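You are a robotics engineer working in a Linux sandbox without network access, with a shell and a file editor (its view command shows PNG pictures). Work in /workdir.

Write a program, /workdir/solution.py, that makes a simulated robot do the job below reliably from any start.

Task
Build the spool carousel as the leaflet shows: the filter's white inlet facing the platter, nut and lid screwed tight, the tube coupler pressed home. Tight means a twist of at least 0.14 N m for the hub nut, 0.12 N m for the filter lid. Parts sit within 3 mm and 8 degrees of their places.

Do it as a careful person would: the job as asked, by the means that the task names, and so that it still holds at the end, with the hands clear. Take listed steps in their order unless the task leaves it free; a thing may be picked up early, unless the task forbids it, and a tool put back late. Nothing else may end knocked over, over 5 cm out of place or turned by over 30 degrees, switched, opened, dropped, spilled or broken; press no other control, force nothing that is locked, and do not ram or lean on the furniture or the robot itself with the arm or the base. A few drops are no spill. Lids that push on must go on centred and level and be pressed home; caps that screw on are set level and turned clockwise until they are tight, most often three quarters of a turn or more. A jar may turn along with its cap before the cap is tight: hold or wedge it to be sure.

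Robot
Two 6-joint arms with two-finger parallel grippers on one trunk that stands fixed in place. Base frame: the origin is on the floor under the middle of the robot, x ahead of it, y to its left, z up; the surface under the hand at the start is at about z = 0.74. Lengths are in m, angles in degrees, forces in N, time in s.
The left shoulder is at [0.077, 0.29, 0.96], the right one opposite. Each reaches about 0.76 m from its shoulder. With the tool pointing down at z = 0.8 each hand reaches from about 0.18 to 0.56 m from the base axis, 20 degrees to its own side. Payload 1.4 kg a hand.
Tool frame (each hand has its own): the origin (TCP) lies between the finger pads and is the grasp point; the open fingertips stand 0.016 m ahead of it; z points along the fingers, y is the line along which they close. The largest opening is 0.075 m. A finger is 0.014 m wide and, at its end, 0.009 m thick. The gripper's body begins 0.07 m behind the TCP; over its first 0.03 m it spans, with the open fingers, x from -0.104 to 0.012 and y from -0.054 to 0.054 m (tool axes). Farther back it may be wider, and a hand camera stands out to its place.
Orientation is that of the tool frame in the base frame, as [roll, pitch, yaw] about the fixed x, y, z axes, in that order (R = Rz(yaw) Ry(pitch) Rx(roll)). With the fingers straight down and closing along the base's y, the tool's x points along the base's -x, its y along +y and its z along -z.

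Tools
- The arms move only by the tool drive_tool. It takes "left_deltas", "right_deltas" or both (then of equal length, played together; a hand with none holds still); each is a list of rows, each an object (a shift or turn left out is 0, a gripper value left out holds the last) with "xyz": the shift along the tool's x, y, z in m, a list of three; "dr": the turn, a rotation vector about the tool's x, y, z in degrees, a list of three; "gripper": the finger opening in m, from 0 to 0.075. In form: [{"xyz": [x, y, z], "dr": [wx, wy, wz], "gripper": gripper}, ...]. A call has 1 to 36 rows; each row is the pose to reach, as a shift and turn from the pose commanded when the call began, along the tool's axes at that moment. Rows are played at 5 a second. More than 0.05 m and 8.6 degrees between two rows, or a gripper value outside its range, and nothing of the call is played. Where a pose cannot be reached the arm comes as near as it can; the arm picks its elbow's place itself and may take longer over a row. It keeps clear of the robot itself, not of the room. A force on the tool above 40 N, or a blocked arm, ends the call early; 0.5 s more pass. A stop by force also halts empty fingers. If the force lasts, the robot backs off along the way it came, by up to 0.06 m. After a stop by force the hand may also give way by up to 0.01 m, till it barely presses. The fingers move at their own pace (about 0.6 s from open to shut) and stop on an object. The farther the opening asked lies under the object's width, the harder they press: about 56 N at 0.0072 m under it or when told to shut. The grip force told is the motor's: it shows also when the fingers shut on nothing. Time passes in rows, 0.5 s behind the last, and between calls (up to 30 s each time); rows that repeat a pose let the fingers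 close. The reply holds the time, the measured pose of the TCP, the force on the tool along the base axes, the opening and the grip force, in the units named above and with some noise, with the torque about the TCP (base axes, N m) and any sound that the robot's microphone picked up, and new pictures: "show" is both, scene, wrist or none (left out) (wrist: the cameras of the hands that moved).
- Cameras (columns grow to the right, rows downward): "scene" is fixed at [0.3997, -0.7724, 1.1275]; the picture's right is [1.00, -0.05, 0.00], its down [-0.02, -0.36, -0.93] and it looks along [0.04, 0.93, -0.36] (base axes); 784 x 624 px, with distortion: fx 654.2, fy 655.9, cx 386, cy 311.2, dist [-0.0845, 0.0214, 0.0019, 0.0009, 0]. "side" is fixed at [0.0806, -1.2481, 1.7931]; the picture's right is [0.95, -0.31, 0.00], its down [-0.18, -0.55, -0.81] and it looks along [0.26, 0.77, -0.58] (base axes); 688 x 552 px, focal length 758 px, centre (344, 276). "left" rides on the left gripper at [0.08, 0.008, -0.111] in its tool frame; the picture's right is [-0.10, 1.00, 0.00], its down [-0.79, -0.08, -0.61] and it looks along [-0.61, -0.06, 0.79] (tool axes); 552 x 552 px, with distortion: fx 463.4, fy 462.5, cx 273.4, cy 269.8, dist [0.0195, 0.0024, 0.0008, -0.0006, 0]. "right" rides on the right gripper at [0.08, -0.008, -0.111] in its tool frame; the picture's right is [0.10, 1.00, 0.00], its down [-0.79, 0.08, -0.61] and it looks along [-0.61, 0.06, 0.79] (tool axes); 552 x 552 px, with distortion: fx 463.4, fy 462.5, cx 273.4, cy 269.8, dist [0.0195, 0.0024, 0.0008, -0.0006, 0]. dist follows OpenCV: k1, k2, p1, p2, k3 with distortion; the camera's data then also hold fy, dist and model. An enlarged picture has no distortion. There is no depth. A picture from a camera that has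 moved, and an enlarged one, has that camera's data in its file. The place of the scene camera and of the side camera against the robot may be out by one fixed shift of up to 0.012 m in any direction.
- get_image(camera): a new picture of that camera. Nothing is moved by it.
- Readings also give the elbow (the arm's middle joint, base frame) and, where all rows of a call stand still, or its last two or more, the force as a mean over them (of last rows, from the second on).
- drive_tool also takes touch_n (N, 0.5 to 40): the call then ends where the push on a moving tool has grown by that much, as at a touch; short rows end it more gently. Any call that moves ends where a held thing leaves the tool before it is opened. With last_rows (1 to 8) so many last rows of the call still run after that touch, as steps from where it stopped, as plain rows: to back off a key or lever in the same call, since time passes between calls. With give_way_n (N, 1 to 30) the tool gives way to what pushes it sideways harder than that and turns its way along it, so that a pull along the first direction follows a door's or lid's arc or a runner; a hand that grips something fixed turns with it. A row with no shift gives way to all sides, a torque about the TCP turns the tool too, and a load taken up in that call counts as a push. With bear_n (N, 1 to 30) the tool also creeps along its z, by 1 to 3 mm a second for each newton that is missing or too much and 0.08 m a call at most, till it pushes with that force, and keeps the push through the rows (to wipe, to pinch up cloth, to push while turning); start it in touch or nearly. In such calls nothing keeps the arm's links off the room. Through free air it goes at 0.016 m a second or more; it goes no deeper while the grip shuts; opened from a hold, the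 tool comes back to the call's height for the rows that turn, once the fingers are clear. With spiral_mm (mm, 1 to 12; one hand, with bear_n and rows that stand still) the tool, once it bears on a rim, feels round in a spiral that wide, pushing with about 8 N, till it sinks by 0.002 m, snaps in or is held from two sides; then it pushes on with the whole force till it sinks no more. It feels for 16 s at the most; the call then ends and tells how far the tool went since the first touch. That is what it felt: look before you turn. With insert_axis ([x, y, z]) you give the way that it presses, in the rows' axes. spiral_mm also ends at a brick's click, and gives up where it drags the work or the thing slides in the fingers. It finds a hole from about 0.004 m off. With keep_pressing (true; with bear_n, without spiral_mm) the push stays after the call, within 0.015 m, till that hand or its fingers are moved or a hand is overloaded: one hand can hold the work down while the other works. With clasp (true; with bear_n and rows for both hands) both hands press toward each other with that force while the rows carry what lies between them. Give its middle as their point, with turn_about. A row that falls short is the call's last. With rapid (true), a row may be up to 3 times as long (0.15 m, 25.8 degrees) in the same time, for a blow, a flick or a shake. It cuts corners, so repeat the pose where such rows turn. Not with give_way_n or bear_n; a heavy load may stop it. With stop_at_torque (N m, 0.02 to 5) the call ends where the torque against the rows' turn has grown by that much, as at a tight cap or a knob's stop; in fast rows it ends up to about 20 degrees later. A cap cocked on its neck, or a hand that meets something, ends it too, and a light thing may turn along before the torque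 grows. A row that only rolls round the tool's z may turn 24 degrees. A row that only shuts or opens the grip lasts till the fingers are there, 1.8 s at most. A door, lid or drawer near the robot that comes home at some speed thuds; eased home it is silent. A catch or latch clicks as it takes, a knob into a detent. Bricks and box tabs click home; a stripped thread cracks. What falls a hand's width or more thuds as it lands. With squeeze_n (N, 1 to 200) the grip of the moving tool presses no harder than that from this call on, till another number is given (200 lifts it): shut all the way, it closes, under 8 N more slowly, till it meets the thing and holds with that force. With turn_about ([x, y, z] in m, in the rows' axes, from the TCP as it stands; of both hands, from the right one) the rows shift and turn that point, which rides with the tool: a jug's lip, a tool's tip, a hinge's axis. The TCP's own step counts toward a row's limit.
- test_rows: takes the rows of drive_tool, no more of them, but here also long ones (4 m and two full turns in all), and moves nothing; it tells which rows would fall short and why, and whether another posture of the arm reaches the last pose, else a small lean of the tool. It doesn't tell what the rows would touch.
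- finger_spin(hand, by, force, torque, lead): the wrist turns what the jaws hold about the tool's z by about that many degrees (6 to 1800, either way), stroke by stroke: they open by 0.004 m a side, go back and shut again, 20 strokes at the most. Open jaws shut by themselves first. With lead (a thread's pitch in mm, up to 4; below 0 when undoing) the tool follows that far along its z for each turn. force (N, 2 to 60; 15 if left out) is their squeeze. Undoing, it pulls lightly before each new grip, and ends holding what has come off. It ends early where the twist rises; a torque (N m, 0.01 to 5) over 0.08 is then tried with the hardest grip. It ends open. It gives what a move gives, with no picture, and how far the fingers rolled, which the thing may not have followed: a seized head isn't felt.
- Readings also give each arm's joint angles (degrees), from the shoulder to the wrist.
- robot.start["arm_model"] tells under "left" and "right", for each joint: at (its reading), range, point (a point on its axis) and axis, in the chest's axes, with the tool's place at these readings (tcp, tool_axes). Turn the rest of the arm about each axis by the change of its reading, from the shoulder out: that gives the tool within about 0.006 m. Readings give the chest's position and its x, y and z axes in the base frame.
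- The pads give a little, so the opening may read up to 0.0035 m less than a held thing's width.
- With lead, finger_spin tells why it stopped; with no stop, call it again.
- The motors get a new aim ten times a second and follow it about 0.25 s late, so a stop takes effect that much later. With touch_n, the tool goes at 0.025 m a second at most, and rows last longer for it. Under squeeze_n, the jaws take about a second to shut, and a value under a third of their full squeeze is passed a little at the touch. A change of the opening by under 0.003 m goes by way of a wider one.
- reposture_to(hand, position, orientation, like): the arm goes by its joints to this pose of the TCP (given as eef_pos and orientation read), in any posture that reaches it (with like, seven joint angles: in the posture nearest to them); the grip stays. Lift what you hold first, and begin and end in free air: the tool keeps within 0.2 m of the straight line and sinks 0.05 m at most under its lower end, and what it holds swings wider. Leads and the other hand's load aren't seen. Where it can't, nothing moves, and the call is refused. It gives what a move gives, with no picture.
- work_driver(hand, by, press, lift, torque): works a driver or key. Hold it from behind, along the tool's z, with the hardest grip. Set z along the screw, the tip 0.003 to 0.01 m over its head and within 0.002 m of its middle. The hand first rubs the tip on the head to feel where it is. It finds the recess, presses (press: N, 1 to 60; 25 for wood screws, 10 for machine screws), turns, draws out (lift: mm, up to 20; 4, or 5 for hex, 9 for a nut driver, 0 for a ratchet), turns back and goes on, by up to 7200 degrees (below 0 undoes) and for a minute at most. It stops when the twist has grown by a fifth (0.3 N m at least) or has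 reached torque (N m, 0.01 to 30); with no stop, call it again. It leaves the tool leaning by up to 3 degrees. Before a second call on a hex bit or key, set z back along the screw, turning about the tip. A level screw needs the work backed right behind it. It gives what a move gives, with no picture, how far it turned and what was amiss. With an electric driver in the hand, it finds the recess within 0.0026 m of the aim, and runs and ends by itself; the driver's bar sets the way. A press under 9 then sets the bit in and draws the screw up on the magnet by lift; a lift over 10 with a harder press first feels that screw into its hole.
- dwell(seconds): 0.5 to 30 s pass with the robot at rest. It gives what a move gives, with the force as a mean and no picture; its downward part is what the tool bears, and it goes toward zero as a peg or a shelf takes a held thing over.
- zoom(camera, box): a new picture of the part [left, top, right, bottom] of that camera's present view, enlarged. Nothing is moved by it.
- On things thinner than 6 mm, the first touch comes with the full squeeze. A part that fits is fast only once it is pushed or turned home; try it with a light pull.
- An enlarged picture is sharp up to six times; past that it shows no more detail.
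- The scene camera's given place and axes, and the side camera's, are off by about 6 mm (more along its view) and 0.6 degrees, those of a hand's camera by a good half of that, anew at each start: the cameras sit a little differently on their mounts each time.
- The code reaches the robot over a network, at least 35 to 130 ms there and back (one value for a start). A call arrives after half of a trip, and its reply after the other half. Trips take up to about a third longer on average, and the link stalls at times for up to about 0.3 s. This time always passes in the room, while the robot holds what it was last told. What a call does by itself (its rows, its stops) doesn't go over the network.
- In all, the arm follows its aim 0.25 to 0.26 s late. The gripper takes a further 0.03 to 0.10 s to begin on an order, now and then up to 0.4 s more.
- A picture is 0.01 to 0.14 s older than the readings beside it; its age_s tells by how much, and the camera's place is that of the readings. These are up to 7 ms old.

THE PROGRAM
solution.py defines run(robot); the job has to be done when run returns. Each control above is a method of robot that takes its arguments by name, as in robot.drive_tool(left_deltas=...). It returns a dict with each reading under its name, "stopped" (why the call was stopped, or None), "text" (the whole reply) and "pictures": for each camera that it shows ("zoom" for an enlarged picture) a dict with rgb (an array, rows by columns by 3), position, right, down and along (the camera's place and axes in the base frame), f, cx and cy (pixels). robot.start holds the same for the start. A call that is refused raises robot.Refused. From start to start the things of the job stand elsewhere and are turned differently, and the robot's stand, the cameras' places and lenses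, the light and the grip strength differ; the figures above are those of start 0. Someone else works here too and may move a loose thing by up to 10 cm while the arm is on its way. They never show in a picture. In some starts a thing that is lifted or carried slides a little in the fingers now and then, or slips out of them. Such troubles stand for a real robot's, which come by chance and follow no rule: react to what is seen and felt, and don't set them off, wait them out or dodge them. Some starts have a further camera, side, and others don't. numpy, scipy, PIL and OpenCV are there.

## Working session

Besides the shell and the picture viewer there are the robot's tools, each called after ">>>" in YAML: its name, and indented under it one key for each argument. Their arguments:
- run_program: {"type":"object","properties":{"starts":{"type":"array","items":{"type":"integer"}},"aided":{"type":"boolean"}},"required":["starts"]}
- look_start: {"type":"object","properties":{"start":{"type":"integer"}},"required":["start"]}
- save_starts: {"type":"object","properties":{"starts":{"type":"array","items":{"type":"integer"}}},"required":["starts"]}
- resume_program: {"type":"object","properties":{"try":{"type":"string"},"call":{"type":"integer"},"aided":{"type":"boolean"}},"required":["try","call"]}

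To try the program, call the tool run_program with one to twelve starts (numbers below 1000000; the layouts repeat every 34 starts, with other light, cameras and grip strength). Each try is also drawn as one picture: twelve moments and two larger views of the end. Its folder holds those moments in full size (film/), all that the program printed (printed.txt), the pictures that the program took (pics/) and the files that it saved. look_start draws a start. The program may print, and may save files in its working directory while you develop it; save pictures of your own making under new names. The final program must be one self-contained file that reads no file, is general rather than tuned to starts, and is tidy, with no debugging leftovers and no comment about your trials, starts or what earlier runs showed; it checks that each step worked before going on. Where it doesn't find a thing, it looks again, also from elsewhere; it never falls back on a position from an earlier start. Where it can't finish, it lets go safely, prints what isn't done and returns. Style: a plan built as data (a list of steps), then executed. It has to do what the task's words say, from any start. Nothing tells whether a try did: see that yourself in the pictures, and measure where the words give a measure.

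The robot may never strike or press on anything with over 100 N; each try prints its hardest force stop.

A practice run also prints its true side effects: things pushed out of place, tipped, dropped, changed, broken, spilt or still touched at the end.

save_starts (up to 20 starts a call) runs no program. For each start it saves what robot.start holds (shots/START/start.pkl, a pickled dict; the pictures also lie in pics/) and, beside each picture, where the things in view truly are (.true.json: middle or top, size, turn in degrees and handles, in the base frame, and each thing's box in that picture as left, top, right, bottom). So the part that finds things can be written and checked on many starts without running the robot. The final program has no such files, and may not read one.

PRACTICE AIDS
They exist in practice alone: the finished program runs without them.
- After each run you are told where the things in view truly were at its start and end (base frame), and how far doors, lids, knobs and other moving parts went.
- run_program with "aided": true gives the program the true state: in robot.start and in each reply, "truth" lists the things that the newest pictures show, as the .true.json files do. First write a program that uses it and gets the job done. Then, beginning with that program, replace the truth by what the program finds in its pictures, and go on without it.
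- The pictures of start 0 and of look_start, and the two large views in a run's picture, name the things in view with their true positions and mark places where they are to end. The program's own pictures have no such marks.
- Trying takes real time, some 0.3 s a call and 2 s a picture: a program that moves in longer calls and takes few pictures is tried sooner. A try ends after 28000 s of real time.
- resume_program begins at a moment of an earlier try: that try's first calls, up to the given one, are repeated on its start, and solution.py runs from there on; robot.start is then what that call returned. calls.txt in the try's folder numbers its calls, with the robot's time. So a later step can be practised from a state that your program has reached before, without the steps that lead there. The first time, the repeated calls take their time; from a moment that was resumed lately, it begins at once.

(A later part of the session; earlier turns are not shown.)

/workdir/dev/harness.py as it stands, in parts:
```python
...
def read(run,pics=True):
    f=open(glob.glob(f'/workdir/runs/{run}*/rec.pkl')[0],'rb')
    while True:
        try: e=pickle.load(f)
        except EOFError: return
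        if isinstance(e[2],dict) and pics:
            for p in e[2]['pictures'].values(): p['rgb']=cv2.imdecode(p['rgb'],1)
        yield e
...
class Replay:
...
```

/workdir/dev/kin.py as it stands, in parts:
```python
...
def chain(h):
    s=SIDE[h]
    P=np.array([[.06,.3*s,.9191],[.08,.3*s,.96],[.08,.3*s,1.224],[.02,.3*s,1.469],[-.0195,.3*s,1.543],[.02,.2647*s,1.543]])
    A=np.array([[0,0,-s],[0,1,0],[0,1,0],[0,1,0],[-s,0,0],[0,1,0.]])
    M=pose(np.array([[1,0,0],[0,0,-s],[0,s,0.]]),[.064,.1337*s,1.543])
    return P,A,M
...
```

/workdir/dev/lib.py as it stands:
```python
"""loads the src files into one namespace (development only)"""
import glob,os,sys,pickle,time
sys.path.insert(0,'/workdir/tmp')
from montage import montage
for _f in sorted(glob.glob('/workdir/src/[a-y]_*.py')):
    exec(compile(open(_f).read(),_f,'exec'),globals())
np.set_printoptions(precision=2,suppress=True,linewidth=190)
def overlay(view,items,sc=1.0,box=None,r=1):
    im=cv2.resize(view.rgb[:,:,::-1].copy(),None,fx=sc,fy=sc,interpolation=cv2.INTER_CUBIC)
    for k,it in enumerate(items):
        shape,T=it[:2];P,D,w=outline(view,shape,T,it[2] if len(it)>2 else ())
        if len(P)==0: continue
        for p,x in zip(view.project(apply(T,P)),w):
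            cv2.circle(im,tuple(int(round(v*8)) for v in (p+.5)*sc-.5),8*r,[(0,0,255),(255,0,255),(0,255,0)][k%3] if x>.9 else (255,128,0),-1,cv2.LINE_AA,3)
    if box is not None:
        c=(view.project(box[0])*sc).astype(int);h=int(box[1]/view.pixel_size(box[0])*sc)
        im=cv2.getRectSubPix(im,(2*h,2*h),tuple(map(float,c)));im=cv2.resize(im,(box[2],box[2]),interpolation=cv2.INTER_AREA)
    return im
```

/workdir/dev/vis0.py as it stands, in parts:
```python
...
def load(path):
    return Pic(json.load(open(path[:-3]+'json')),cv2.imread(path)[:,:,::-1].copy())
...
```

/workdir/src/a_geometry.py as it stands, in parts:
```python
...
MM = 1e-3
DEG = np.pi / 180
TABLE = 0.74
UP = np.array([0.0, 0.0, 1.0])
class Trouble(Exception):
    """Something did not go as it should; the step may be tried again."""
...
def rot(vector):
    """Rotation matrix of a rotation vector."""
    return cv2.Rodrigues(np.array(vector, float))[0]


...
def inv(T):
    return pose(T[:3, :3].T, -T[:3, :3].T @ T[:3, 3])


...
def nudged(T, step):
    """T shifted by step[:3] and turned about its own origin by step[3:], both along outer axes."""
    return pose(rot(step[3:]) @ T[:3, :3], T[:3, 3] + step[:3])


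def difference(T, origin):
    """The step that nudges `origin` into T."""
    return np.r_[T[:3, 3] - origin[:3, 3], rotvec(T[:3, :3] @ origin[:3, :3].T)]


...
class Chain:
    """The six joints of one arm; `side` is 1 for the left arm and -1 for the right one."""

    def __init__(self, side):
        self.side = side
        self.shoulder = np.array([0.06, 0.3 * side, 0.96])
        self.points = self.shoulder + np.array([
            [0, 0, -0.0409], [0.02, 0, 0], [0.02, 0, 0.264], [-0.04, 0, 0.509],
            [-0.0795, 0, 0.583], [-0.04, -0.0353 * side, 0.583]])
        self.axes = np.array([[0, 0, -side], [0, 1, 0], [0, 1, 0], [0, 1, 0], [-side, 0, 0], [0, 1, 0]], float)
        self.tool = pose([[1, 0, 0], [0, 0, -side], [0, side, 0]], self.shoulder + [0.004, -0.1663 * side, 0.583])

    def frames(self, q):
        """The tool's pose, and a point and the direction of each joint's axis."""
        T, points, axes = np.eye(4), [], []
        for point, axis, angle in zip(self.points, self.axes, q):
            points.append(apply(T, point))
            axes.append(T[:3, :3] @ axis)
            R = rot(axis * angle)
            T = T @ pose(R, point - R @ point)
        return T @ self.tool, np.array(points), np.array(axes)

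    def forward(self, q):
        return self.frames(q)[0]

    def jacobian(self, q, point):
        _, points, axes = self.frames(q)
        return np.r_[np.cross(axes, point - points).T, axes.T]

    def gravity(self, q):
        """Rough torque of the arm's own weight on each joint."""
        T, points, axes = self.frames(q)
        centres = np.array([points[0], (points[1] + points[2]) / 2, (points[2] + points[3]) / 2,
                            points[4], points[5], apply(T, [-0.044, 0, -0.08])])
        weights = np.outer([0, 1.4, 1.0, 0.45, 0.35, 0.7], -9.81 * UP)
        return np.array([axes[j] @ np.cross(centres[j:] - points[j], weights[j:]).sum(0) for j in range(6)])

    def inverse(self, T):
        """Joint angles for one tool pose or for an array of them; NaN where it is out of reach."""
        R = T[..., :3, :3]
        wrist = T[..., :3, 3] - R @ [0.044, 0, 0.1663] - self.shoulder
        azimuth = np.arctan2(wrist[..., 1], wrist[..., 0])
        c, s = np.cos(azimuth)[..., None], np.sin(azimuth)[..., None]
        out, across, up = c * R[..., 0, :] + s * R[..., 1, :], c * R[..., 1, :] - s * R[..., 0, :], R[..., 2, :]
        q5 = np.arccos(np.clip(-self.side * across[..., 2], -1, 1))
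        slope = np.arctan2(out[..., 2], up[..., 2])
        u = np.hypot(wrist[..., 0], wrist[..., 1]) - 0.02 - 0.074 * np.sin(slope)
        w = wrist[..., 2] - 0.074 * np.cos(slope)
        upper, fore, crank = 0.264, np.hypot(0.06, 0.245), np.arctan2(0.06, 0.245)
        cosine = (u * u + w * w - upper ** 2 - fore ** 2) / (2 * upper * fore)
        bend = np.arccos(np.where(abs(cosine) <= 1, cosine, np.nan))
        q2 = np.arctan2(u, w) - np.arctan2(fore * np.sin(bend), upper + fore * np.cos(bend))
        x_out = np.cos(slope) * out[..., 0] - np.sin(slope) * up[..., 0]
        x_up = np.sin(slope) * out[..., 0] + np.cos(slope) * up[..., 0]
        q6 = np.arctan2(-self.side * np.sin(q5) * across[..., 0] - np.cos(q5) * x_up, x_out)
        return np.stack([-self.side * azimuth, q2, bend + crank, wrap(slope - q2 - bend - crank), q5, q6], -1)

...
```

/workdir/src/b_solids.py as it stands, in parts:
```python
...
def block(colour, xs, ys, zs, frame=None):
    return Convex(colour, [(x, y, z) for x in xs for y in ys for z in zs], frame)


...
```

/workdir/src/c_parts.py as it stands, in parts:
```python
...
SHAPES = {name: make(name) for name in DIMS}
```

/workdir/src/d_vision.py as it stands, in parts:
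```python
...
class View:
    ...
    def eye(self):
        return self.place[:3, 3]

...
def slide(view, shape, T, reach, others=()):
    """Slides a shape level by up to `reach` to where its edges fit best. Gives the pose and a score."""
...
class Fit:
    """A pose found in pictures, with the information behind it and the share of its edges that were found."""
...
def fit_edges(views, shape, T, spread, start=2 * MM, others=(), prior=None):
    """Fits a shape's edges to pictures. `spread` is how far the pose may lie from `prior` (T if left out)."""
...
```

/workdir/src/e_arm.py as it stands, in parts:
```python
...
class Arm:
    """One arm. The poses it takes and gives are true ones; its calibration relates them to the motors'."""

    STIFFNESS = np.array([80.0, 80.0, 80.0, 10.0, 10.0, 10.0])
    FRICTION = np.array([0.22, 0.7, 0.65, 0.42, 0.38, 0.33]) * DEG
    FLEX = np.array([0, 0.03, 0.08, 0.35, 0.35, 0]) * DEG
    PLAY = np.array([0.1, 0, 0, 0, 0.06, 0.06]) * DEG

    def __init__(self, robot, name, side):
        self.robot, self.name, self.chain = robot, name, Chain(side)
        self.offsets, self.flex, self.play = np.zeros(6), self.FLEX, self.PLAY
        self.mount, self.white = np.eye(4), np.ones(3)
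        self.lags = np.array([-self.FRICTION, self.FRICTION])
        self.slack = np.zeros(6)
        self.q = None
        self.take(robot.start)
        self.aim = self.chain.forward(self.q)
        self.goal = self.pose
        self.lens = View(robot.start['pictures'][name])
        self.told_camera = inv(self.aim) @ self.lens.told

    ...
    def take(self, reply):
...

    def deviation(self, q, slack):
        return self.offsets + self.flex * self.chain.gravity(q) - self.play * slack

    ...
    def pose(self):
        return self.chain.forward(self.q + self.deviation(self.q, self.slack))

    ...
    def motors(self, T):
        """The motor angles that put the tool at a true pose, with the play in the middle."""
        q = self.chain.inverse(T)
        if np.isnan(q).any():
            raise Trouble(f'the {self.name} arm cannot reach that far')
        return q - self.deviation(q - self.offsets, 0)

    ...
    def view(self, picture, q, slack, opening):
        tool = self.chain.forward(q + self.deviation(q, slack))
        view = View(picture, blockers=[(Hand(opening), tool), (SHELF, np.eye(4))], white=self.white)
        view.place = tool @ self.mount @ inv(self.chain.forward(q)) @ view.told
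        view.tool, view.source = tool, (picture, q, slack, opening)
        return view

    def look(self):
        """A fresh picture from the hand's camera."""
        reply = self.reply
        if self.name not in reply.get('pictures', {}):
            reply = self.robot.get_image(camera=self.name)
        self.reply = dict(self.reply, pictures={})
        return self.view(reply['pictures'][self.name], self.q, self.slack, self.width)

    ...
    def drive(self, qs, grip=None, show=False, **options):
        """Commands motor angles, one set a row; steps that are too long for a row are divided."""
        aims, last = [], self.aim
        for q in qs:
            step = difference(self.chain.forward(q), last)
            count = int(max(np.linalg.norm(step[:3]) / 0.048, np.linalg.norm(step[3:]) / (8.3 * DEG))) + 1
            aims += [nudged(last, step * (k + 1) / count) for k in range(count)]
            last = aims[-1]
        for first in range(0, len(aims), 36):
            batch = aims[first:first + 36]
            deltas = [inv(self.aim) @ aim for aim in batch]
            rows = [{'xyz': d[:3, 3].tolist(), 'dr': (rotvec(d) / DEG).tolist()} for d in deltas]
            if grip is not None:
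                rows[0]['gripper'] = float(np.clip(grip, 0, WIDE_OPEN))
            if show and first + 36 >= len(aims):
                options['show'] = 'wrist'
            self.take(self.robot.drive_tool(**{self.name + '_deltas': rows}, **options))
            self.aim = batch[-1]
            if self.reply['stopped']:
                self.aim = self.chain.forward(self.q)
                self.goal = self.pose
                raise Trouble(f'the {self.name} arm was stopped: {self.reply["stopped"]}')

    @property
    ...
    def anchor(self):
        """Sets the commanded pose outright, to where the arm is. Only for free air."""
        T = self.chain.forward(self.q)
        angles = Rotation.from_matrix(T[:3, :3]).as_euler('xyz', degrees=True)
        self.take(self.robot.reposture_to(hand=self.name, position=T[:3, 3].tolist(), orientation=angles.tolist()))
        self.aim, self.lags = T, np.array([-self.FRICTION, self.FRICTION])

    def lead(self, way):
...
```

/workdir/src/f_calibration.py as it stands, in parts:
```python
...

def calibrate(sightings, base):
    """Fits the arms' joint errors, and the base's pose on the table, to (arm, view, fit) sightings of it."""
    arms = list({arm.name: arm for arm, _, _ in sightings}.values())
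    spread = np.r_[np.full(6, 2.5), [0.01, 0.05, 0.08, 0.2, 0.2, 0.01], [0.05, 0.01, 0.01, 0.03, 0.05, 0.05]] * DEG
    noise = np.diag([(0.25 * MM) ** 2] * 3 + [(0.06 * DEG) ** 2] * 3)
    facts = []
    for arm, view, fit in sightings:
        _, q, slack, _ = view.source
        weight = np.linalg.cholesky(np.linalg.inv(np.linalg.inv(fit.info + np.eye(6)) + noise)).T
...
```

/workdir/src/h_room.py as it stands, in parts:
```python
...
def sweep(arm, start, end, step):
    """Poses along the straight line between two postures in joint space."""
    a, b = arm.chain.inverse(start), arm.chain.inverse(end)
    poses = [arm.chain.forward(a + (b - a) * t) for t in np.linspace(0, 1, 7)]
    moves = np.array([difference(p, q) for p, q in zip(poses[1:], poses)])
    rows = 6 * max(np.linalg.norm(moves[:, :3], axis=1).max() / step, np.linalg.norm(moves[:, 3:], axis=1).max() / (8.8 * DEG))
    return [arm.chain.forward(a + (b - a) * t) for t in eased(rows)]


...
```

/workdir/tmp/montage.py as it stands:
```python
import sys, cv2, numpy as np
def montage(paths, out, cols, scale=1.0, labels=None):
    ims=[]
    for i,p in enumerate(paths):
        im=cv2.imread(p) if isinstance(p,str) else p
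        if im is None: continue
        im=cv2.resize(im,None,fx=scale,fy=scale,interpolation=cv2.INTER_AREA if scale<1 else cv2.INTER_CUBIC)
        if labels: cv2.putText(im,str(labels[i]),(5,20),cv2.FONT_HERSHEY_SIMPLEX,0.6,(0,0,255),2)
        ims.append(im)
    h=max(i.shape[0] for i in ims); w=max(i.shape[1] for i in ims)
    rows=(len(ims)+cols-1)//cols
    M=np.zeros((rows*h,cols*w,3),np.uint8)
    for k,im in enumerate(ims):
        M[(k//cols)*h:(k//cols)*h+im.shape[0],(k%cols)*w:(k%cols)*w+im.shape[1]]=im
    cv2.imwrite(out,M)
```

```bash
cd /workdir/dev && python3 - <<'E'
import json
for t in json.load(open('../shots/10/pics/000_scene.true.json'))['things']: print(t)
E
cat > cal5.py <<'E'
from lib import *
from harness import *
out=pickle.load(open('../runs/011_start10/out.pkl','rb'))
R=Replay('011');arms={'left':Arm(R,'left',1),'right':Arm(R,'right',-1)}
for n,a in arms.items(): a.mount=out[n]['mount'];a.white=out[n]['white']
# re-fit every wrist picture of the run with a plain search, keep (arm,q,slack,seen,info)
D=[]
sl={}
for i,(nm,kw,r) in enumerate(read('011')):
    if nm in('drive_tool','reposture_to'):
        h=kw.get('hand') or ('left' if 'left_deltas' in kw else 'right');a=arms[h];a.take(r)
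        if h in r['pictures']:
            v=a.look();best=None
            B=pose(rot(UP*-90.3*DEG),[.3076,.1127,TABLE])
            T0=slide(v,SHAPES['base'],B,.04)[0]
            f=fit_edges([v],SHAPES['base'],T0,[.03]*3+[4*DEG]*3,8*MM);f=fit_edges([v],SHAPES['base'],f.pose,[.03]*3+[4*DEG]*3,3*MM)
            print(i,h,'%.2f %d'%(f.share,f.seen),difference(f.pose,B)*[1e3,1e3,1e3,57,57,57])
            if f.share>.7 and f.seen>150: D.append((i,h,a.q,a.slack,inv(v.tool)@f.pose,f.info,f.share))
pickle.dump(D,open('cal5.pkl','wb'))
E
python3 cal5.py
```

```text
{'name': 'carousel base', 'centre': [0.315, 0.081, 0.773], 'size': [0.212, 0.144, 0.067], 'yaw': -90.0, 'tilt': 0, 'foot_top_z': [0.74, 0.807], 'box': [239, 321, 405, 431]}
{'name': 'ball cage', 'centre': [0.297, 0.373, 0.749], 'size': [0.111, 0.1, 0.018], 'yaw': 137.0, 'tilt': 0, 'foot_top_z': [0.74, 0.757], 'box': [228, 307, 299, 332]}
{'name': 'steel ball', 'centre': [0.564, 0.096, 0.749], 'size': [0.019, 0.019, 0.019], 'yaw': -91.0, 'tilt': 0, 'foot_top_z': [0.74, 0.759], 'box': [507, 347, 523, 363]}
{'name': 'steel ball', 'centre': [0.207, 0.123, 0.749], 'size': [0.019, 0.019, 0.019], 'yaw': 139.0, 'tilt': 0, 'foot_top_z': [0.74, 0.759], 'box': [204, 369, 221, 386]}
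{'name': 'steel ball', 'centre': [0.317, -0.084, 0.749], 'size': [0.019, 0.019, 0.019], 'yaw': -128.0, 'tilt': 0, 'foot_top_z': [0.74, 0.759], 'box': [341, 429, 362, 450]}
{'name': 'steel ball', 'centre': [0.533, -0.12, 0.749], 'size': [0.019, 0.019, 0.019], 'yaw': 139.0, 'tilt': 0, 'foot_top_z': [0.74, 0.759], 'box': [573, 417, 594, 437]}
{'name': 'steel ball', 'centre': [0.365, -0.254, 0.749], 'size': [0.019, 0.019, 0.019], 'yaw': 76.0, 'tilt': 0, 'foot_top_z': [0.74, 0.759], 'box': [459, 511, 485, 538]}
{'name': 'steel ball', 'centre': [0.37, 0.219, 0.749], 'size': [0.019, 0.019, 0.019], 'yaw': 126.0, 'tilt': 0, 'foot_top_z': [0.74, 0.759], 'box': [329, 333, 344, 348]}
{'name': 'spool platter', 'centre': [0.462, 0.341, 0.753], 'size': [0.13, 0.13, 0.026], 'yaw': -90.0, 'tilt': 0, 'foot_top_z': [0.74, 0.766], 'box': [334, 298, 423, 330]}
{'name': 'ball bearing', 'centre': [0.516, 0.205, 0.759], 'size': [0.022, 0.022, 0.007], 'yaw': -90.0, 'tilt': 0, 'foot_top_z': [0.756, 0.763], 'box': [438, 321, 454, 332]}
{'name': 'hub adapter', 'centre': [0.317, -0.166, 0.751], 'size': [0.051, 0.051, 0.022], 'yaw': -6.0, 'tilt': 0, 'foot_top_z': [0.74, 0.762], 'box': [344, 454, 407, 505]}
{'name': 'brass washer', 'centre': [0.516, 0.15, 0.757], 'size': [0.02, 0.02, 0.002], 'yaw': -90.0, 'tilt': 0, 'foot_top_z': [0.756, 0.758], 'box': [454, 337, 470, 343]}
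{'name': 'filter post', 'centre': [0.516, 0.09, 0.786], 'size': [0.012, 0.012, 0.08], 'yaw': -90.0, 'tilt': 0, 'foot_top_z': [0.746, 0.826], 'box': [474, 296, 488, 354]}
{'name': 'filter housing', 'centre': [0.234, -0.168, 0.759], 'size': [0.04, 0.032, 0.038], 'yaw': -175.0, 'tilt': 0, 'foot_top_z': [0.74, 0.778], 'box': [246, 455, 300, 515]}
{'name': 'felt wiper', 'centre': [0.379, -0.202, 0.749], 'size': [0.02, 0.02, 0.019], 'yaw': 112.0, 'tilt': 0, 'foot_top_z': [0.74, 0.759], 'box': [451, 473, 477, 506]}
{'name': 'hub nut', 'centre': [0.242, -0.102, 0.746], 'size': [0.028, 0.028, 0.012], 'yaw': -27.0, 'tilt': 0, 'foot_top_z': [0.74, 0.752], 'box': [256, 449, 289, 467]}
5 left 0.00 0 [0. 0. 0. 0. 0. 0.]
6 left 0.84 334 [ 6.29  3.91 -2.83  0.56 -0.54 -0.51]
7 left 0.87 459 [ 8.51 -5.34  1.72 -0.35 -0.4  -0.35]
8 left 0.65 193 [ 10.28  -4.25 -13.5   -5.83  -1.1    0.03]
9 left 0.00 0 [0. 0. 0. 0. 0. 0.]
10 left 0.00 0 [0. 0. 0. 0. 0. 0.]
11 left 0.85 543 [ 9.52 -3.34  1.84 -0.23 -0.59 -0.07]
12 left 0.86 541 [ 7.24  3.16 -0.81  0.98 -0.43  0.27]
13 left 0.88 541 [ 5.48 -7.93  3.44 -1.09 -0.2  -0.19]
14 left 0.85 523 [ 5.3   1.49 -4.87  0.75 -0.71 -0.06]
15 left 0.86 525 [ 8.93 -2.21  3.31 -0.14 -0.64  0.21]
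16 left 0.93 527 [ 6.41 -0.43 -2.81 -0.03 -0.75 -0.31]
17 left 0.97 525 [ 7.51 -8.86  1.74 -1.05 -0.79 -0.23]
18 left 0.76 387 [ 8.58 -5.33  5.25 -0.85 -0.96 -0.26]
19 left 0.91 489 [ 4.6   0.84 -1.82  0.26 -0.71 -0.25]
21 left 0.91 349 [ 7.17 -3.74 -0.02  0.03 -1.18 -0.11]
22 left 0.84 525 [ 9.18  0.34  0.02  0.56 -0.82  0.11]
23 left 0.91 523 [ 6.72 -4.13  1.62 -0.49 -0.46 -0.22]
24 left 0.88 489 [ 7.32 -3.35 -0.57 -0.6  -0.83 -0.33]
25 left 0.97 343 [ 6.93 -7.43  2.21 -0.68 -0.99  0.01]
26 left 0.85 443 [ 7.76 -2.91  2.49 -0.24 -0.62  0.27]
27 left 0.92 546 [ 7.9  -1.11 -0.1  -0.01 -0.37 -0.19]
28 left 0.89 530 [ 7.76  3.09 -0.85  0.89 -0.46  0.3 ]
29 left 0.90 499 [ 8.2  -2.7   2.13 -0.01 -0.71  0.13]
30 left 0.85 534 [ 8.94 -4.13  0.98 -0.23 -1.13 -0.12]
31 left 0.84 538 [ 9.97  0.   -0.87  0.49 -1.11  0.08]
32 left 0.87 536 [ 8.96 -6.79  3.45 -1.02 -0.78  0.13]
33 left 0.92 533 [ 7.24  1.43 -2.55  0.38 -0.89 -0.19]
34 left 0.89 478 [ 7.97 -4.16  2.04 -0.34 -0.7  -0.11]
35 left 0.90 478 [ 7.89 -4.34  1.98 -0.38 -0.74 -0.1 ]
36 left 0.90 479 [ 7.82 -4.33  1.97 -0.35 -0.79 -0.1 ]
37 left 0.89 479 [ 8.26 -4.48  1.99 -0.41 -0.71  0.01]
38 left 0.89 483 [ 8.19 -4.27  1.84 -0.4  -0.71  0.01]
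39 left 0.89 484 [ 8.3  -3.76  2.15 -0.38 -0.75  0.03]
40 left 0.90 480 [ 8.15 -3.69  2.05 -0.38 -0.7   0.07]
41 left 0.90 483 [ 8.04 -3.78  2.01 -0.33 -0.68  0.05]
42 left 0.89 485 [ 8.03 -3.82  1.96 -0.34 -0.7   0.04]
43 left 0.89 485 [ 7.91 -4.    2.02 -0.34 -0.7   0.01]
44 left 0.90 485 [ 7.98 -4.18  2.01 -0.37 -0.74 -0.03]
45 left 0.90 480 [ 8.01 -4.33  2.05 -0.37 -0.67 -0.05]
47 left 0.90 463 [ 8.36 -3.95  2.12 -0.41 -0.78  0.02]
48 left 0.90 463 [ 7.84 -4.26  1.91 -0.42 -0.73 -0.05]
49 left 0.89 468 [ 7.95 -3.96  1.86 -0.41 -0.69  0.  ]
50 left 0.90 468 [ 7.61 -3.73  2.16 -0.33 -0.63 -0.06]
51 left 0.89 473 [ 7.75 -4.06  1.96 -0.36 -0.67 -0.11]
52 left 0.91 482 [ 7.85 -3.9   1.84 -0.33 -0.72 -0.09]
53 left 0.91 483 [ 7.81 -3.86  1.73 -0.34 -0.75 -0.08]
54 left 0.91 485 [ 7.81 -3.75  1.69 -0.31 -0.75 -0.08]
55 left 0.91 487 [ 7.87 -3.35  1.73 -0.31 -0.69 -0.02]
56 left 0.91 484 [ 8.08 -3.49  1.8  -0.25 -0.75 -0.04]
57 left 0.91 484 [ 8.06 -3.41  1.77 -0.24 -0.69 -0.06]
59 left 0.90 484 [ 7.91 -3.86  2.22 -0.27 -0.82 -0.11]
60 left 0.91 483 [ 7.71 -3.59  1.99 -0.3  -0.71 -0.04]
61 left 0.90 483 [ 7.99 -4.02  2.08 -0.27 -0.81 -0.13]
62 left 0.90 479 [ 7.93 -3.9   2.11 -0.28 -0.77 -0.08]
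63 left 0.91 485 [ 7.89 -3.55  1.86 -0.21 -0.74 -0.1 ]
64 left 0.90 479 [ 8.14 -3.99  2.08 -0.3  -0.77 -0.07]
65 left 0.90 475 [ 7.67 -3.61  2.27 -0.32 -0.73 -0.08]
66 left 0.89 473 [ 7.58 -3.7   2.38 -0.28 -0.71 -0.11]
67 left 0.90 471 [ 8.14 -3.83  2.35 -0.37 -0.8  -0.03]
68 left 0.89 480 [ 8.35 -3.5   2.02 -0.33 -0.79 -0.1 ]
69 left 0.90 477 [ 8.38 -3.45  2.02 -0.28 -0.84 -0.12]
71 left 0.90 453 [ 7.96 -2.85  2.16 -0.33 -0.78 -0.02]
72 left 0.90 456 [ 7.86 -2.9   2.17 -0.31 -0.72 -0.06]
73 left 0.89 451 [ 8.1  -3.57  1.95 -0.39 -0.69 -0.03]
74 left 0.88 460 [ 8.46 -3.79  2.28 -0.37 -0.79 -0.03]
75 left 0.90 464 [ 8.62 -3.53  1.87 -0.4  -0.85 -0.03]
76 left 0.90 460 [ 8.5  -3.95  2.09 -0.37 -0.92 -0.03]
77 left 0.90 488 [ 8.47 -3.7   2.07 -0.34 -0.81  0.05]
78 left 0.90 486 [ 8.37 -3.64  2.05 -0.28 -0.82 -0.02]
79 left 0.91 484 [ 8.16 -3.3   1.92 -0.21 -0.81  0.03]
80 left 0.90 485 [ 8.13 -3.35  1.9  -0.24 -0.77  0.03]
81 left 0.89 478 [ 7.77 -3.18  1.89 -0.27 -0.66 -0.04]
132 right 0.00 0 [0. 0. 0. 0. 0. 0.]
133 right 0.83 114 [ 9.14 17.52 26.07  4.    0.32 -1.13]
134 right 0.88 322 [-8.33 20.42  9.08  3.89  3.01 -0.45]
135 right 0.89 451 [-3.51 20.43 10.93  3.92  1.86  0.1 ]
136 right 0.00 0 [0. 0. 0. 0. 0. 0.]
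137 right 0.00 0 [0. 0. 0. 0. 0. 0.]
138 right 0.92 528 [-8.23 15.89  2.1   3.34  3.2   0.48]
139 right 0.22 546 [-8.78 43.92  6.05  1.89 -0.08  1.37]
140 right 0.22 543 [-4.64 41.66  7.55  0.97 -0.32 -0.2 ]
141 right 0.52 474 [-17.72   9.25  -8.3    1.69   3.04   0.04]
142 right 0.45 259 [-12.62  14.29  -0.99   2.32   3.86   1.33]
143 right 0.86 396 [-7.89 17.44  2.78  3.8   2.34  0.04]
144 right 0.90 426 [-3.67 15.71  6.7   4.27  2.6  -0.28]
145 right 0.91 515 [-12.04  17.87   1.39   3.52   3.58   0.32]
146 right 0.25 537 [-5.54 34.48  5.8  -0.27  2.13  0.61]
147 right 0.73 527 [-13.16  15.33  -2.51   2.53   3.39   0.77]
148 right 0.94 419 [-7.62 15.49  1.06  3.25  3.3  -0.02]
149 right 0.31 579 [-6.57 28.74  1.18  0.87 -0.26  0.25]
150 right 0.87 467 [-8.22 20.84  6.61  3.69  2.56  0.48]
151 right 0.19 532 [-6.87 43.52  8.05  1.21  0.44  0.93]
152 right 0.34 559 [-8.63 29.32  6.19  2.76  1.89  1.37]
153 right 0.89 507 [-12.99  15.25  -2.62   2.87   3.53   0.39]
154 right 0.27 547 [-2.38 40.97 -0.01  0.86 -0.2  -0.41]
155 right 0.47 270 [-23.42   8.94   4.28   2.45   4.55   0.86]
156 right 0.13 326 [-1.72 15.93  0.94 -0.43 -2.29 -0.34]
157 right 0.72 447 [-11.67  13.81  -0.24   2.54   3.69   1.03]
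158 right 0.85 502 [-5.38 12.36  2.85  3.48  2.86 -0.15]
159 right 0.85 501 [-7.11 13.55  2.02  3.5   3.59 -0.  ]
```

```bash
cd /workdir/dev && cat > cal6.py <<'E'
from lib import *
D=pickle.load(open('cal5.pkl','rb'))
B=pose(rot(UP*-90*DEG),[.315,.115,TABLE])
def fitm(c,O,use,show=False):
    G=[c.gravity(o[2]) for o in O];W=[np.linalg.cholesky(np.linalg.inv(np.linalg.inv(o[5]+np.eye(6))+np.diag([.25e-3**2]*3+[(.06*DEG)**2]*3))).T for o in O]
    sd=np.r_[[.04]*6,[.003]*3,[.007]*3,np.array([1e-3,.003,.003,.01,.01,1e-3]),[.003]*6,[.003]*3,[.01]*3,[.01]*6]
    def res(x,raw=False):
        off,m,g,b,s,k=(x*sd).reshape(6,6);r=[]
        for o,gr,w in zip(O,G,W):
            dq=off+('g' in use)*g*gr-('b' in use)*b*o[3]+('k' in use)*k*(o[2]-np.array([0,0,1.6,1.2,1.57,0]))
            T=c.forward(o[2]+dq)@pose(rot(m[3:]*('m' in use)),m[:3]*('m' in use))@o[4]
            if 's' in use: T=pose(p=c.shoulder)@pose(rot(s[3:]*[1,1,0]),s[:3])@pose(p=-c.shoulder)@T
            e=difference(T,B);r.append(e*[1e3,1e3,1e3,57,57,57] if raw else w@e)
        if raw: return np.array(r)
        return np.r_[np.ravel(r),x]
    s=least_squares(res,np.zeros(36),loss='soft_l1',f_scale=3);x=s.x;off,m,g,b,sh,k=(x*sd).reshape(6,6)
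    print('%-6s'%use,'cost %.0f'%s.cost,'rms',np.sqrt((res(x,1)**2).mean(0)),'off',off/DEG,'m',m[:3]*1e3,m[3:]/DEG,'\n       g',g/DEG,'b',b/DEG,'s',sh[:3]*1e3,sh[3:]/DEG,'k',k*100)
    if show: print(res(x,1))
for h,s in(('left',1),('right',-1)):
    O=[o for o in D if o[1]==h and (o[0]<35 or h=='right') and o[6]>.8];print(h,len(O))
    for use in('','gb','gbm','gbs','gbk','gbms','gbmsk'): fitm(Chain(s),O,use,use=='gb')
E
python3 cal6.py
```

```text
left 24
       cost 780 rms [2.   1.88 0.94 0.29 0.47 0.2 ] off [-1.45  0.56  0.14  0.78 -0.75 -1.15] m [0. 0. 0.] [0. 0. 0.] 
       g [0. 0. 0. 0. 0. 0.] b [0. 0. 0. 0. 0. 0.] s [0. 0. 0.] [0. 0. 0.] k [0. 0. 0. 0. 0. 0.]
gb     cost 397 rms [1.1  1.09 0.91 0.38 0.45 0.09] off [-1.49  0.6  -1.13  0.81 -0.82 -1.2 ] m [-0.  0.  0.] [-0. -0. -0.] 
       g [-0.    0.02  0.21  0.28 -0.46 -0.  ] b [ 0.16  0.06 -0.03  0.03 -0.02  0.06] s [0. 0. 0.] [0. 0. 0.] k [0. 0. 0. 0. 0. 0.]
[[-3.54  2.51  0.03 -0.41  0.48 -0.2 ]
 [-0.28 -2.64  0.54 -0.39  0.87 -0.1 ]
 [ 0.25  0.21  0.18 -0.18  0.67 -0.01]
 [-1.08  1.09  0.97  0.12  0.09  0.11]
 [ 0.02 -2.49  2.29 -0.29  0.8  -0.03]
 [-0.74 -0.07 -1.59 -0.45 -0.33  0.14]
 [-0.59  0.81  0.38  0.2   0.36  0.06]
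 [-1.05  0.41 -1.85 -0.88  0.39  0.05]
 [ 0.16 -0.47  0.58  0.01  0.48  0.04]
 [-1.76  0.44 -0.21 -0.76  0.12 -0.01]
 [-0.51 -0.79 -1.08 -0.16  0.08 -0.  ]
 [-0.61 -0.01  0.16 -0.06  0.19 -0.02]
 [-0.7  -1.12  0.63 -0.47  0.66 -0.11]
 [ 0.54  0.09 -0.72 -0.68  0.42 -0.17]
 [ 0.34 -1.66  0.31  0.    0.24  0.11]
 [-0.55  0.6   0.32  0.04  0.63  0.11]
 [-1.13 -0.26 -0.17 -0.48  0.81 -0.1 ]
 [-1.23  0.99  0.39  0.13  0.13  0.09]
 [ 1.51  0.35  1.27  0.01  0.24  0.08]
 [ 0.81  0.11  0.4  -0.13  0.03 -0.03]
 [ 0.08  0.64 -0.66 -0.11 -0.06 -0.02]
 [ 1.25 -0.22  0.8  -0.15  0.28  0.13]
 [-0.59  0.31 -1.09 -0.63 -0.    0.1 ]
 [ 0.68 -0.05  0.47 -0.2   0.53 -0.06]]
gbm    cost 355 rms [1.06 0.95 0.84 0.36 0.42 0.14] off [-1.58  0.82 -1.21  0.99 -0.87 -1.21] m [ 0.09 -1.    0.6 ] [-0.25 -0.15  0.05] 
       g [ 0.    0.    0.19  0.28 -0.33 -0.  ] b [ 0.16  0.09  0.    0.05 -0.02  0.05] s [0. 0. 0.] [0. 0. 0.] k [0. 0. 0. 0. 0. 0.]
gbs    cost 144 rms [0.53 0.66 0.49 0.11 0.22 0.06] off [-0.41  0.33  0.14  0.96 -1.16 -0.11] m [ 0. -0. -0.] [0. 0. 0.] 
       g [ 0.    0.05  0.07  0.49  0.67 -0.  ] b [ 0.14 -0.03 -0.08  0.04  0.05  0.04] s [ 5.39  2.33 -2.22] [ 0.08 -1.1   0.  ] k [0. 0. 0. 0. 0. 0.]
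gbk    cost 384 rms [1.   1.07 0.9  0.4  0.45 0.1 ] off [-1.43 -0.21 -0.61  0.77 -0.81 -1.19] m [ 0. -0. -0.] [ 0. -0. -0.] 
       g [-0.    0.2   0.12  0.3  -0.1   0.  ] b [ 0.15  0.05 -0.04  0.04 -0.02  0.04] s [ 0.  0. -0.] [ 0. -0.  0.] k [-0.13 -2.69 -0.44 -0.5   0.32 -0.07]
gbms   cost 74 rms [0.36 0.32 0.44 0.11 0.18 0.06] off [-0.21 -0.01  0.21  1.1  -1.17  0.13] m [ 0.58 -0.93 -1.89] [-0.01 -0.09  0.01] 
       g [-0.    0.07  0.07  0.4   0.31  0.  ] b [ 0.13  0.   -0.04  0.02  0.05  0.05] s [ 7.13  2.82 -4.54] [ 0.2  -1.01  0.  ] k [0. 0. 0. 0. 0. 0.]
gbmsk  cost 71 rms [0.35 0.33 0.43 0.11 0.17 0.06] off [-0.27  0.01  0.56  1.11 -1.15  0.1 ] m [ 0.61 -0.87 -2.23] [ 0.   -0.09  0.01] 
       g [-0.    0.06  0.02  0.46  0.17 -0.  ] b [ 0.14 -0.   -0.03  0.03  0.06  0.05] s [ 7.28  2.41 -5.2 ] [ 0.15 -1.06 -0.  ] k [ 0.11 -0.25 -0.36 -0.26 -0.17  0.02]
right 11
       cost 393 rms [1.75 2.36 1.31 0.41 0.4  0.24] off [ 0.31  1.46 -1.34  1.91  4.15  0.04] m [0. 0. 0.] [0. 0. 0.] 
       g [0. 0. 0. 0. 0. 0.] b [0. 0. 0. 0. 0. 0.] s [0. 0. 0.] [0. 0. 0.] k [0. 0. 0. 0. 0. 0.]
gb     cost 156 rms [0.56 1.17 0.93 0.35 0.34 0.11] off [ 0.48  2.53 -1.97  1.77  4.36  0.28] m [-0.  0.  0.] [ 0.  0. -0.] 
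       g [-0.   -0.07  0.05  1.23  0.08 -0.  ] b [ 0.19  0.11 -0.01  0.02  0.15  0.09] s [0. 0. 0.] [0. 0. 0.] k [0. 0. 0. 0. 0. 0.]
[[-0.12  1.27 -0.03  0.27  0.53  0.22]
 [ 0.07 -2.95 -1.59 -0.09  0.01 -0.13]
 [ 0.78  0.02 -0.07 -0.12  0.06 -0.09]
 [-1.08  1.57  0.69  0.51 -0.77 -0.01]
 [ 0.35 -0.9   0.21  0.69 -0.1   0.07]
 [-0.51 -0.3  -0.07  0.29  0.46  0.03]
 [-0.19  0.11  0.5   0.11  0.03 -0.08]
 [ 0.22  0.71 -0.47 -0.13  0.02 -0.14]
 [ 0.04  0.29  0.42 -0.02  0.03 -0.03]
 [-0.25 -0.68 -0.76  0.13 -0.21  0.06]
 [-1.07 -0.45  2.27  0.63  0.34  0.14]]
gbm    cost 120 rms [0.52 0.87 0.87 0.25 0.34 0.09] off [ 0.38  3.42 -2.48  1.71  4.46  0.21] m [ 1.46  0.69 -4.12] [-0.17 -0.14 -0.  ] 
       g [ 0.   -0.1   0.12  0.53 -0.64 -0.  ] b [ 0.23  0.07 -0.11  0.01  0.15  0.11] s [0. 0. 0.] [0. 0. 0.] k [0. 0. 0. 0. 0. 0.]
gbs    cost 84 rms [0.47 0.68 0.66 0.18 0.28 0.11] off [1.07 0.43 0.   1.48 3.78 0.85] m [-0. -0.  0.] [ 0.  0. -0.] 
       g [-0.    0.03  0.02  0.87  0.89 -0.  ] b [0.13 0.07 0.02 0.02 0.08 0.06] s [ 7.42  1.85 -1.98] [-0.01 -0.7   0.  ] k [0. 0. 0. 0. 0. 0.]
gbk    cost 128 rms [0.58 0.78 0.73 0.27 0.35 0.14] off [ 1.02  2.78 -3.24  2.19  4.4   0.39] m [-0.  0.  0.] [-0.  0.  0.] 
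       g [-0.   -0.16  0.26  1.09  0.3  -0.  ] b [ 0.17  0.15 -0.01 -0.04  0.13  0.1 ] s [-0. -0. -0.] [ 0. -0.  0.] k [-0.83  2.34  1.44  0.54 -0.62 -0.02]
gbms   cost 45 rms [0.34 0.36 0.61 0.09 0.24 0.06] off [ 0.92  0.65 -0.68  2.12  3.67  0.7 ] m [ 1.69  0.54 -0.73] [-0.19 -0.14  0.01] 
       g [ 0.    0.    0.    0.59  0.34 -0.  ] b [ 0.17 -0.02 -0.11  0.01  0.07  0.06] s [ 7.54  2.08 -2.95] [-0.55 -0.63  0.  ] k [0. 0. 0. 0. 0. 0.]
gbmsk  cost 39 rms [0.34 0.27 0.42 0.08 0.25 0.07] off [ 1.11  1.4  -1.19  1.93  3.73  0.69] m [ 1.7   0.48 -0.47] [-0.2  -0.14  0.01] 
       g [-0.   -0.16  0.13  0.74  0.18 -0.  ] b [ 0.17 -0.   -0.11  0.    0.06  0.07] s [ 7.18  2.18 -1.79] [-0.73 -0.47 -0.  ] k [-0.37  1.95  0.14  0.27 -0.41 -0.01]
```

```bash
cd /workdir && rm dev/cal3.pkl && python3 - <<'E'
import re
p='src/a_geometry.py';s=open(p).read()
s=s.replace('''    """The six joints of one arm; `side` is 1 for the left arm and -1 for the right one."""

    def __init__(self, side):
        self.side = side
        self.shoulder = np.array([0.06, 0.3 * side, 0.96])
''','''    """The six joints of one arm; `side` is 1 for the left arm and -1 for the right one.

    `stand` and `hand` are the steps by which the shoulder and the hand sit off their nominal places.
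    """

    def __init__(self, side, stand=(0.0,) * 6, hand=(0.0,) * 6):
        self.side = side
        self.shoulder = np.array([0.06, 0.3 * side, 0.96])
        self.stand = nudged(pose(p=self.shoulder), stand) @ pose(p=-self.shoulder)
        self.hand = nudged(np.eye(4), hand)
''')
s=s.replace("T, points, axes = np.eye(4), [], []","T, points, axes = self.stand, [], []")
s=s.replace("return T @ self.tool, np.array","return T @ self.tool @ self.hand, np.array")
s=s.replace('''        R = T[..., :3, :3]
        wrist =''','''        T = inv(self.stand) @ T @ inv(self.hand)
        R = T[..., :3, :3]
        wrist =''')
open(p,'w').write(s)

p='src/e_arm.py';s=open(p).read()
s=s.replace('''    FLEX = np.array([0, 0.03, 0.08, 0.35, 0.35, 0]) * DEG
    PLAY = np.array([0.1, 0, 0, 0, 0.06, 0.06]) * DEG
''','''    # Rows: joint offsets, flex per N m of weight, play, the shoulder's step and the hand's step.
    UNITS = np.array([[DEG] * 6] * 3 + [[MM] * 3 + [DEG] * 3] * 2)
    USUAL = UNITS * [[0] * 6, [0, 0.04, 0.06, 0.45, 0.35, 0], [0.13, 0, 0, 0.02, 0.05, 0.05], [0] * 6, [0] * 6]
    SPREAD = UNITS * [[2.5] * 6, [0.001, 0.04, 0.06, 0.15, 0.15, 0.001], [0.05, 0.02, 0.03, 0.02, 0.03, 0.03],
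                      [5, 5, 5, 1, 1, 0.001], [1, 1, 1.5, 0.15, 0.15, 0.1]]
''')
s=s.replace('''        self.offsets, self.flex, self.play = np.zeros(6), self.FLEX, self.PLAY
''','')
s=s.replace('''        self.aim = self.chain.forward(self.q)
        self.goal = self.pose
        self.lens''','''        self.adjust(self.USUAL)
        self.aim = self.chain.forward(self.q)
        self.lens''')
s=s.replace('''    def deviation(self, q, slack):''','''    def adjust(self, errors):
        self.errors = errors
        self.offsets, self.flex, self.play = errors[:3]
        self.true = Chain(self.chain.side, *errors[3:])
        self.goal = self.pose

    def deviation(self, q, slack):''')
s=s.replace("return self.chain.forward(self.q + self.deviation(self.q, self.slack))","return self.true.forward(self.q + self.deviation(self.q, self.slack))")
s=s.replace('''        q = self.chain.inverse(T)
        if np.isnan(q).any():
            raise''','''        q = self.true.inverse(T)
        if np.isnan(q).any():
            raise''')
s=s.replace('''        q = self.chain.inverse(T)
        return np.minimum(Chain''','''        q = self.true.inverse(T)
        return np.minimum(Chain''')
s=s.replace("tool = self.chain.forward(q + self.deviation(q, slack))","tool = self.true.forward(q + self.deviation(q, slack))")
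s=s.replace('''            if self.reply['stopped']:
                self.aim = self.chain.forward(self.q)
                self.goal = self.pose
                raise Trouble(f'the {self.name} arm was stopped: {self.reply["stopped"]}')
''','''            why = self.reply['stopped'] or next((v for k, v in self.reply.items() if 'out of reach' in k), None)
            if why:
                self.anchor()
                raise Trouble(f'the {self.name} arm was stopped: {why}')
''')
s=s.replace('''        """Sets the commanded pose outright, to where the arm is. Only for free air."""
''','''        """Sets the commanded pose outright, to where the arm is."""
''')
s=s.replace('''        self.aim, self.lags = T, np.array([-self.FRICTION, self.FRICTION])
''','''        self.aim, self.goal, self.lags = T, self.pose, np.array([-self.FRICTION, self.FRICTION])
''')
open(p,'w').write(s)

p='src/f_calibration.py';s=open(p).read()
s=s[:s.index('def calibrate(')]+'''def lever(arm):
    """Turns a step about one point into the step of a point that lies at `arm` from it."""
    return np.block([[np.eye(3), np.cross(np.eye(3), arm).T], [np.zeros((3, 3)), np.eye(3)]])


def calibrate(arm, sightings, base, spread):
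    """Fits an arm's errors to (view, fit) sightings of the base, which lies within `spread` of `base`.

    Gives the base's pose and by how many standard deviations each sighting misses it.
    """
    noise = np.diag([(0.3 * MM) ** 2] * 3 + [(0.08 * DEG) ** 2] * 3)
    facts = [(*view.source[1:3], inv(view.tool) @ fit.pose, np.linalg.inv(np.linalg.inv(fit.info + np.eye(6)) + noise))
             for view, fit in sightings]
    scales, x = np.r_[arm.SPREAD.ravel(), spread], np.zeros(36)
    for tolerance in (1e3, 1e3, 30, 10, 5, 3, 3, 3):
        info, pull, misses = np.eye(36), -x, []
        arm.adjust(arm.USUAL + (x * scales)[:30].reshape(5, 6))
        found = nudged(base, (x * scales)[30:])
        for q, slack, seen, weight in facts:
            angles = q + arm.deviation(q, slack)
            tool = arm.true.forward(angles)
            miss, point = difference(found, tool @ seen), (tool @ seen)[:3, 3]
            joints = arm.true.jacobian(angles, point)
            J = np.hstack([joints, joints * arm.chain.gravity(q), -joints * slack, lever(point - arm.chain.shoulder),
                           lever(point - tool[:3, 3]) @ np.kron(np.eye(2), tool[:3, :3]), -np.eye(6)]) * scales
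            misses.append(np.sqrt(miss @ weight @ miss / 6))
            weighted = J.T @ weight / (1 + (misses[-1] / tolerance) ** 2) ** 2
            info, pull = info + weighted @ J, pull + weighted @ miss
        x = x + np.linalg.solve(info, pull)
    return found, np.array(misses)
'''
open(p,'w').write(s)
p='src/h_room.py';s=open(p).read()
s=s.replace("a, b = arm.chain.inverse(start), arm.chain.inverse(end)","a, b = arm.true.inverse(start), arm.true.inverse(end)").replace("arm.chain.forward(a +","arm.true.forward(a +")
open(p,'w').write(s)
E
cd dev && cat > cal7.py <<'E'
from lib import *
from harness import *
import types
D=pickle.load(open('cal5.pkl','rb'));R=Replay('011')
B=pose(rot(UP*-90*DEG),[.315,.115,TABLE])
for h,s in(('left',1),('right',-1)):
    a=Arm(R,h,s)
    O=[o for o in D if o[1]==h and (o[0]<35 or h=='right') and o[6]>.7]
    S=[(types.SimpleNamespace(source=(None,o[2],o[3],0),tool=np.eye(4)),Fit(o[4],o[5],0,0)) for o in O]
    for n in (1,2,4,6,8,10,len(S)):
        t=time.time();b,m=calibrate(a,S[:n],B,[.03,.03,1e-5,1e-5,1e-5,.1] if h=='left' else [1e-5]*6)
        E=np.array([difference(a.true.forward(o[2]+a.deviation(o[2],o[3]))@o[4],b) for o in O])*[1e3,1e3,1e3,57,57,57]
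        print(h,n,'t %.2f'%(time.time()-t),'rms all',np.sqrt((E**2).mean(0)),b[:3,3]*1e3)
    print(m,'\n',a.errors/a.UNITS);B=b
E
python3 cal7.py
```

```text
left 1 t 0.09 rms all [1.19 4.89 2.41 0.56 0.25 0.29] [311.27 114.15 740.  ]
left 2 t 0.12 rms all [0.79 1.28 0.48 0.16 0.24 0.13] [308.09 113.06 740.  ]
left 4 t 0.17 rms all [0.83 0.72 0.61 0.1  0.26 0.13] [308.42 112.61 740.  ]
left 6 t 0.22 rms all [0.45 0.47 0.47 0.11 0.19 0.13] [308.02 112.12 740.  ]
left 8 t 0.25 rms all [0.49 0.48 0.41 0.11 0.19 0.12] [308.11 112.38 740.  ]
left 10 t 0.34 rms all [0.54 0.44 0.42 0.11 0.19 0.12] [307.61 111.94 740.  ]
left 25 t 0.73 rms all [0.39 0.31 0.43 0.11 0.19 0.12] [308.52 112.57 740.  ]
[0.71 0.66 0.7  0.38 1.16 1.02 1.   1.   1.14 1.11 0.35 1.37 0.9  0.71 0.68 0.46 0.87 1.2  0.52 1.13 0.63 0.9  0.95 0.72 0.98] 
 [[-0.32  0.05  0.19  1.13 -1.18  0.12]
 [ 0.    0.06  0.06  0.43  0.37 -0.  ]
 [ 0.13  0.01 -0.03  0.02  0.04  0.05]
 [ 0.18  0.07 -4.42  0.21 -1.    0.  ]
 [ 0.55 -0.95 -1.65 -0.   -0.08  0.01]]
right 1 t 0.07 rms all [0.72 1.25 1.18 0.16 0.32 0.26] [308.52 112.57 740.  ]
right 2 t 0.09 rms all [0.64 1.32 0.87 0.24 0.26 0.1 ] [308.52 112.57 740.  ]
right 4 t 0.15 rms all [0.41 0.49 0.71 0.14 0.27 0.09] [308.52 112.57 740.  ]
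right 6 t 0.21 rms all [0.5  0.48 0.6  0.11 0.25 0.09] [308.52 112.57 740.  ]
right 8 t 0.25 rms all [0.38 0.57 0.65 0.09 0.23 0.09] [308.52 112.57 740.  ]
right 10 t 0.29 rms all [0.38 0.57 0.64 0.1  0.24 0.08] [308.52 112.57 740.  ]
right 13 t 0.36 rms all [0.34 0.39 0.6  0.11 0.24 0.07] [308.52 112.57 740.  ]
[0.9  0.54 0.5  1.35 1.02 0.77 1.06 1.36 0.87 0.54 0.73 1.38 1.76] 
 [[ 1.12 -0.13 -0.47  1.94  3.62  0.81]
 [ 0.    0.04  0.07  0.52  0.4   0.  ]
 [ 0.16  0.01 -0.04  0.01  0.06  0.05]
 [ 2.92 -0.25 -4.75 -0.45 -0.68  0.  ]
 [ 1.34  0.32 -1.64 -0.09 -0.09 -0.  ]]
```

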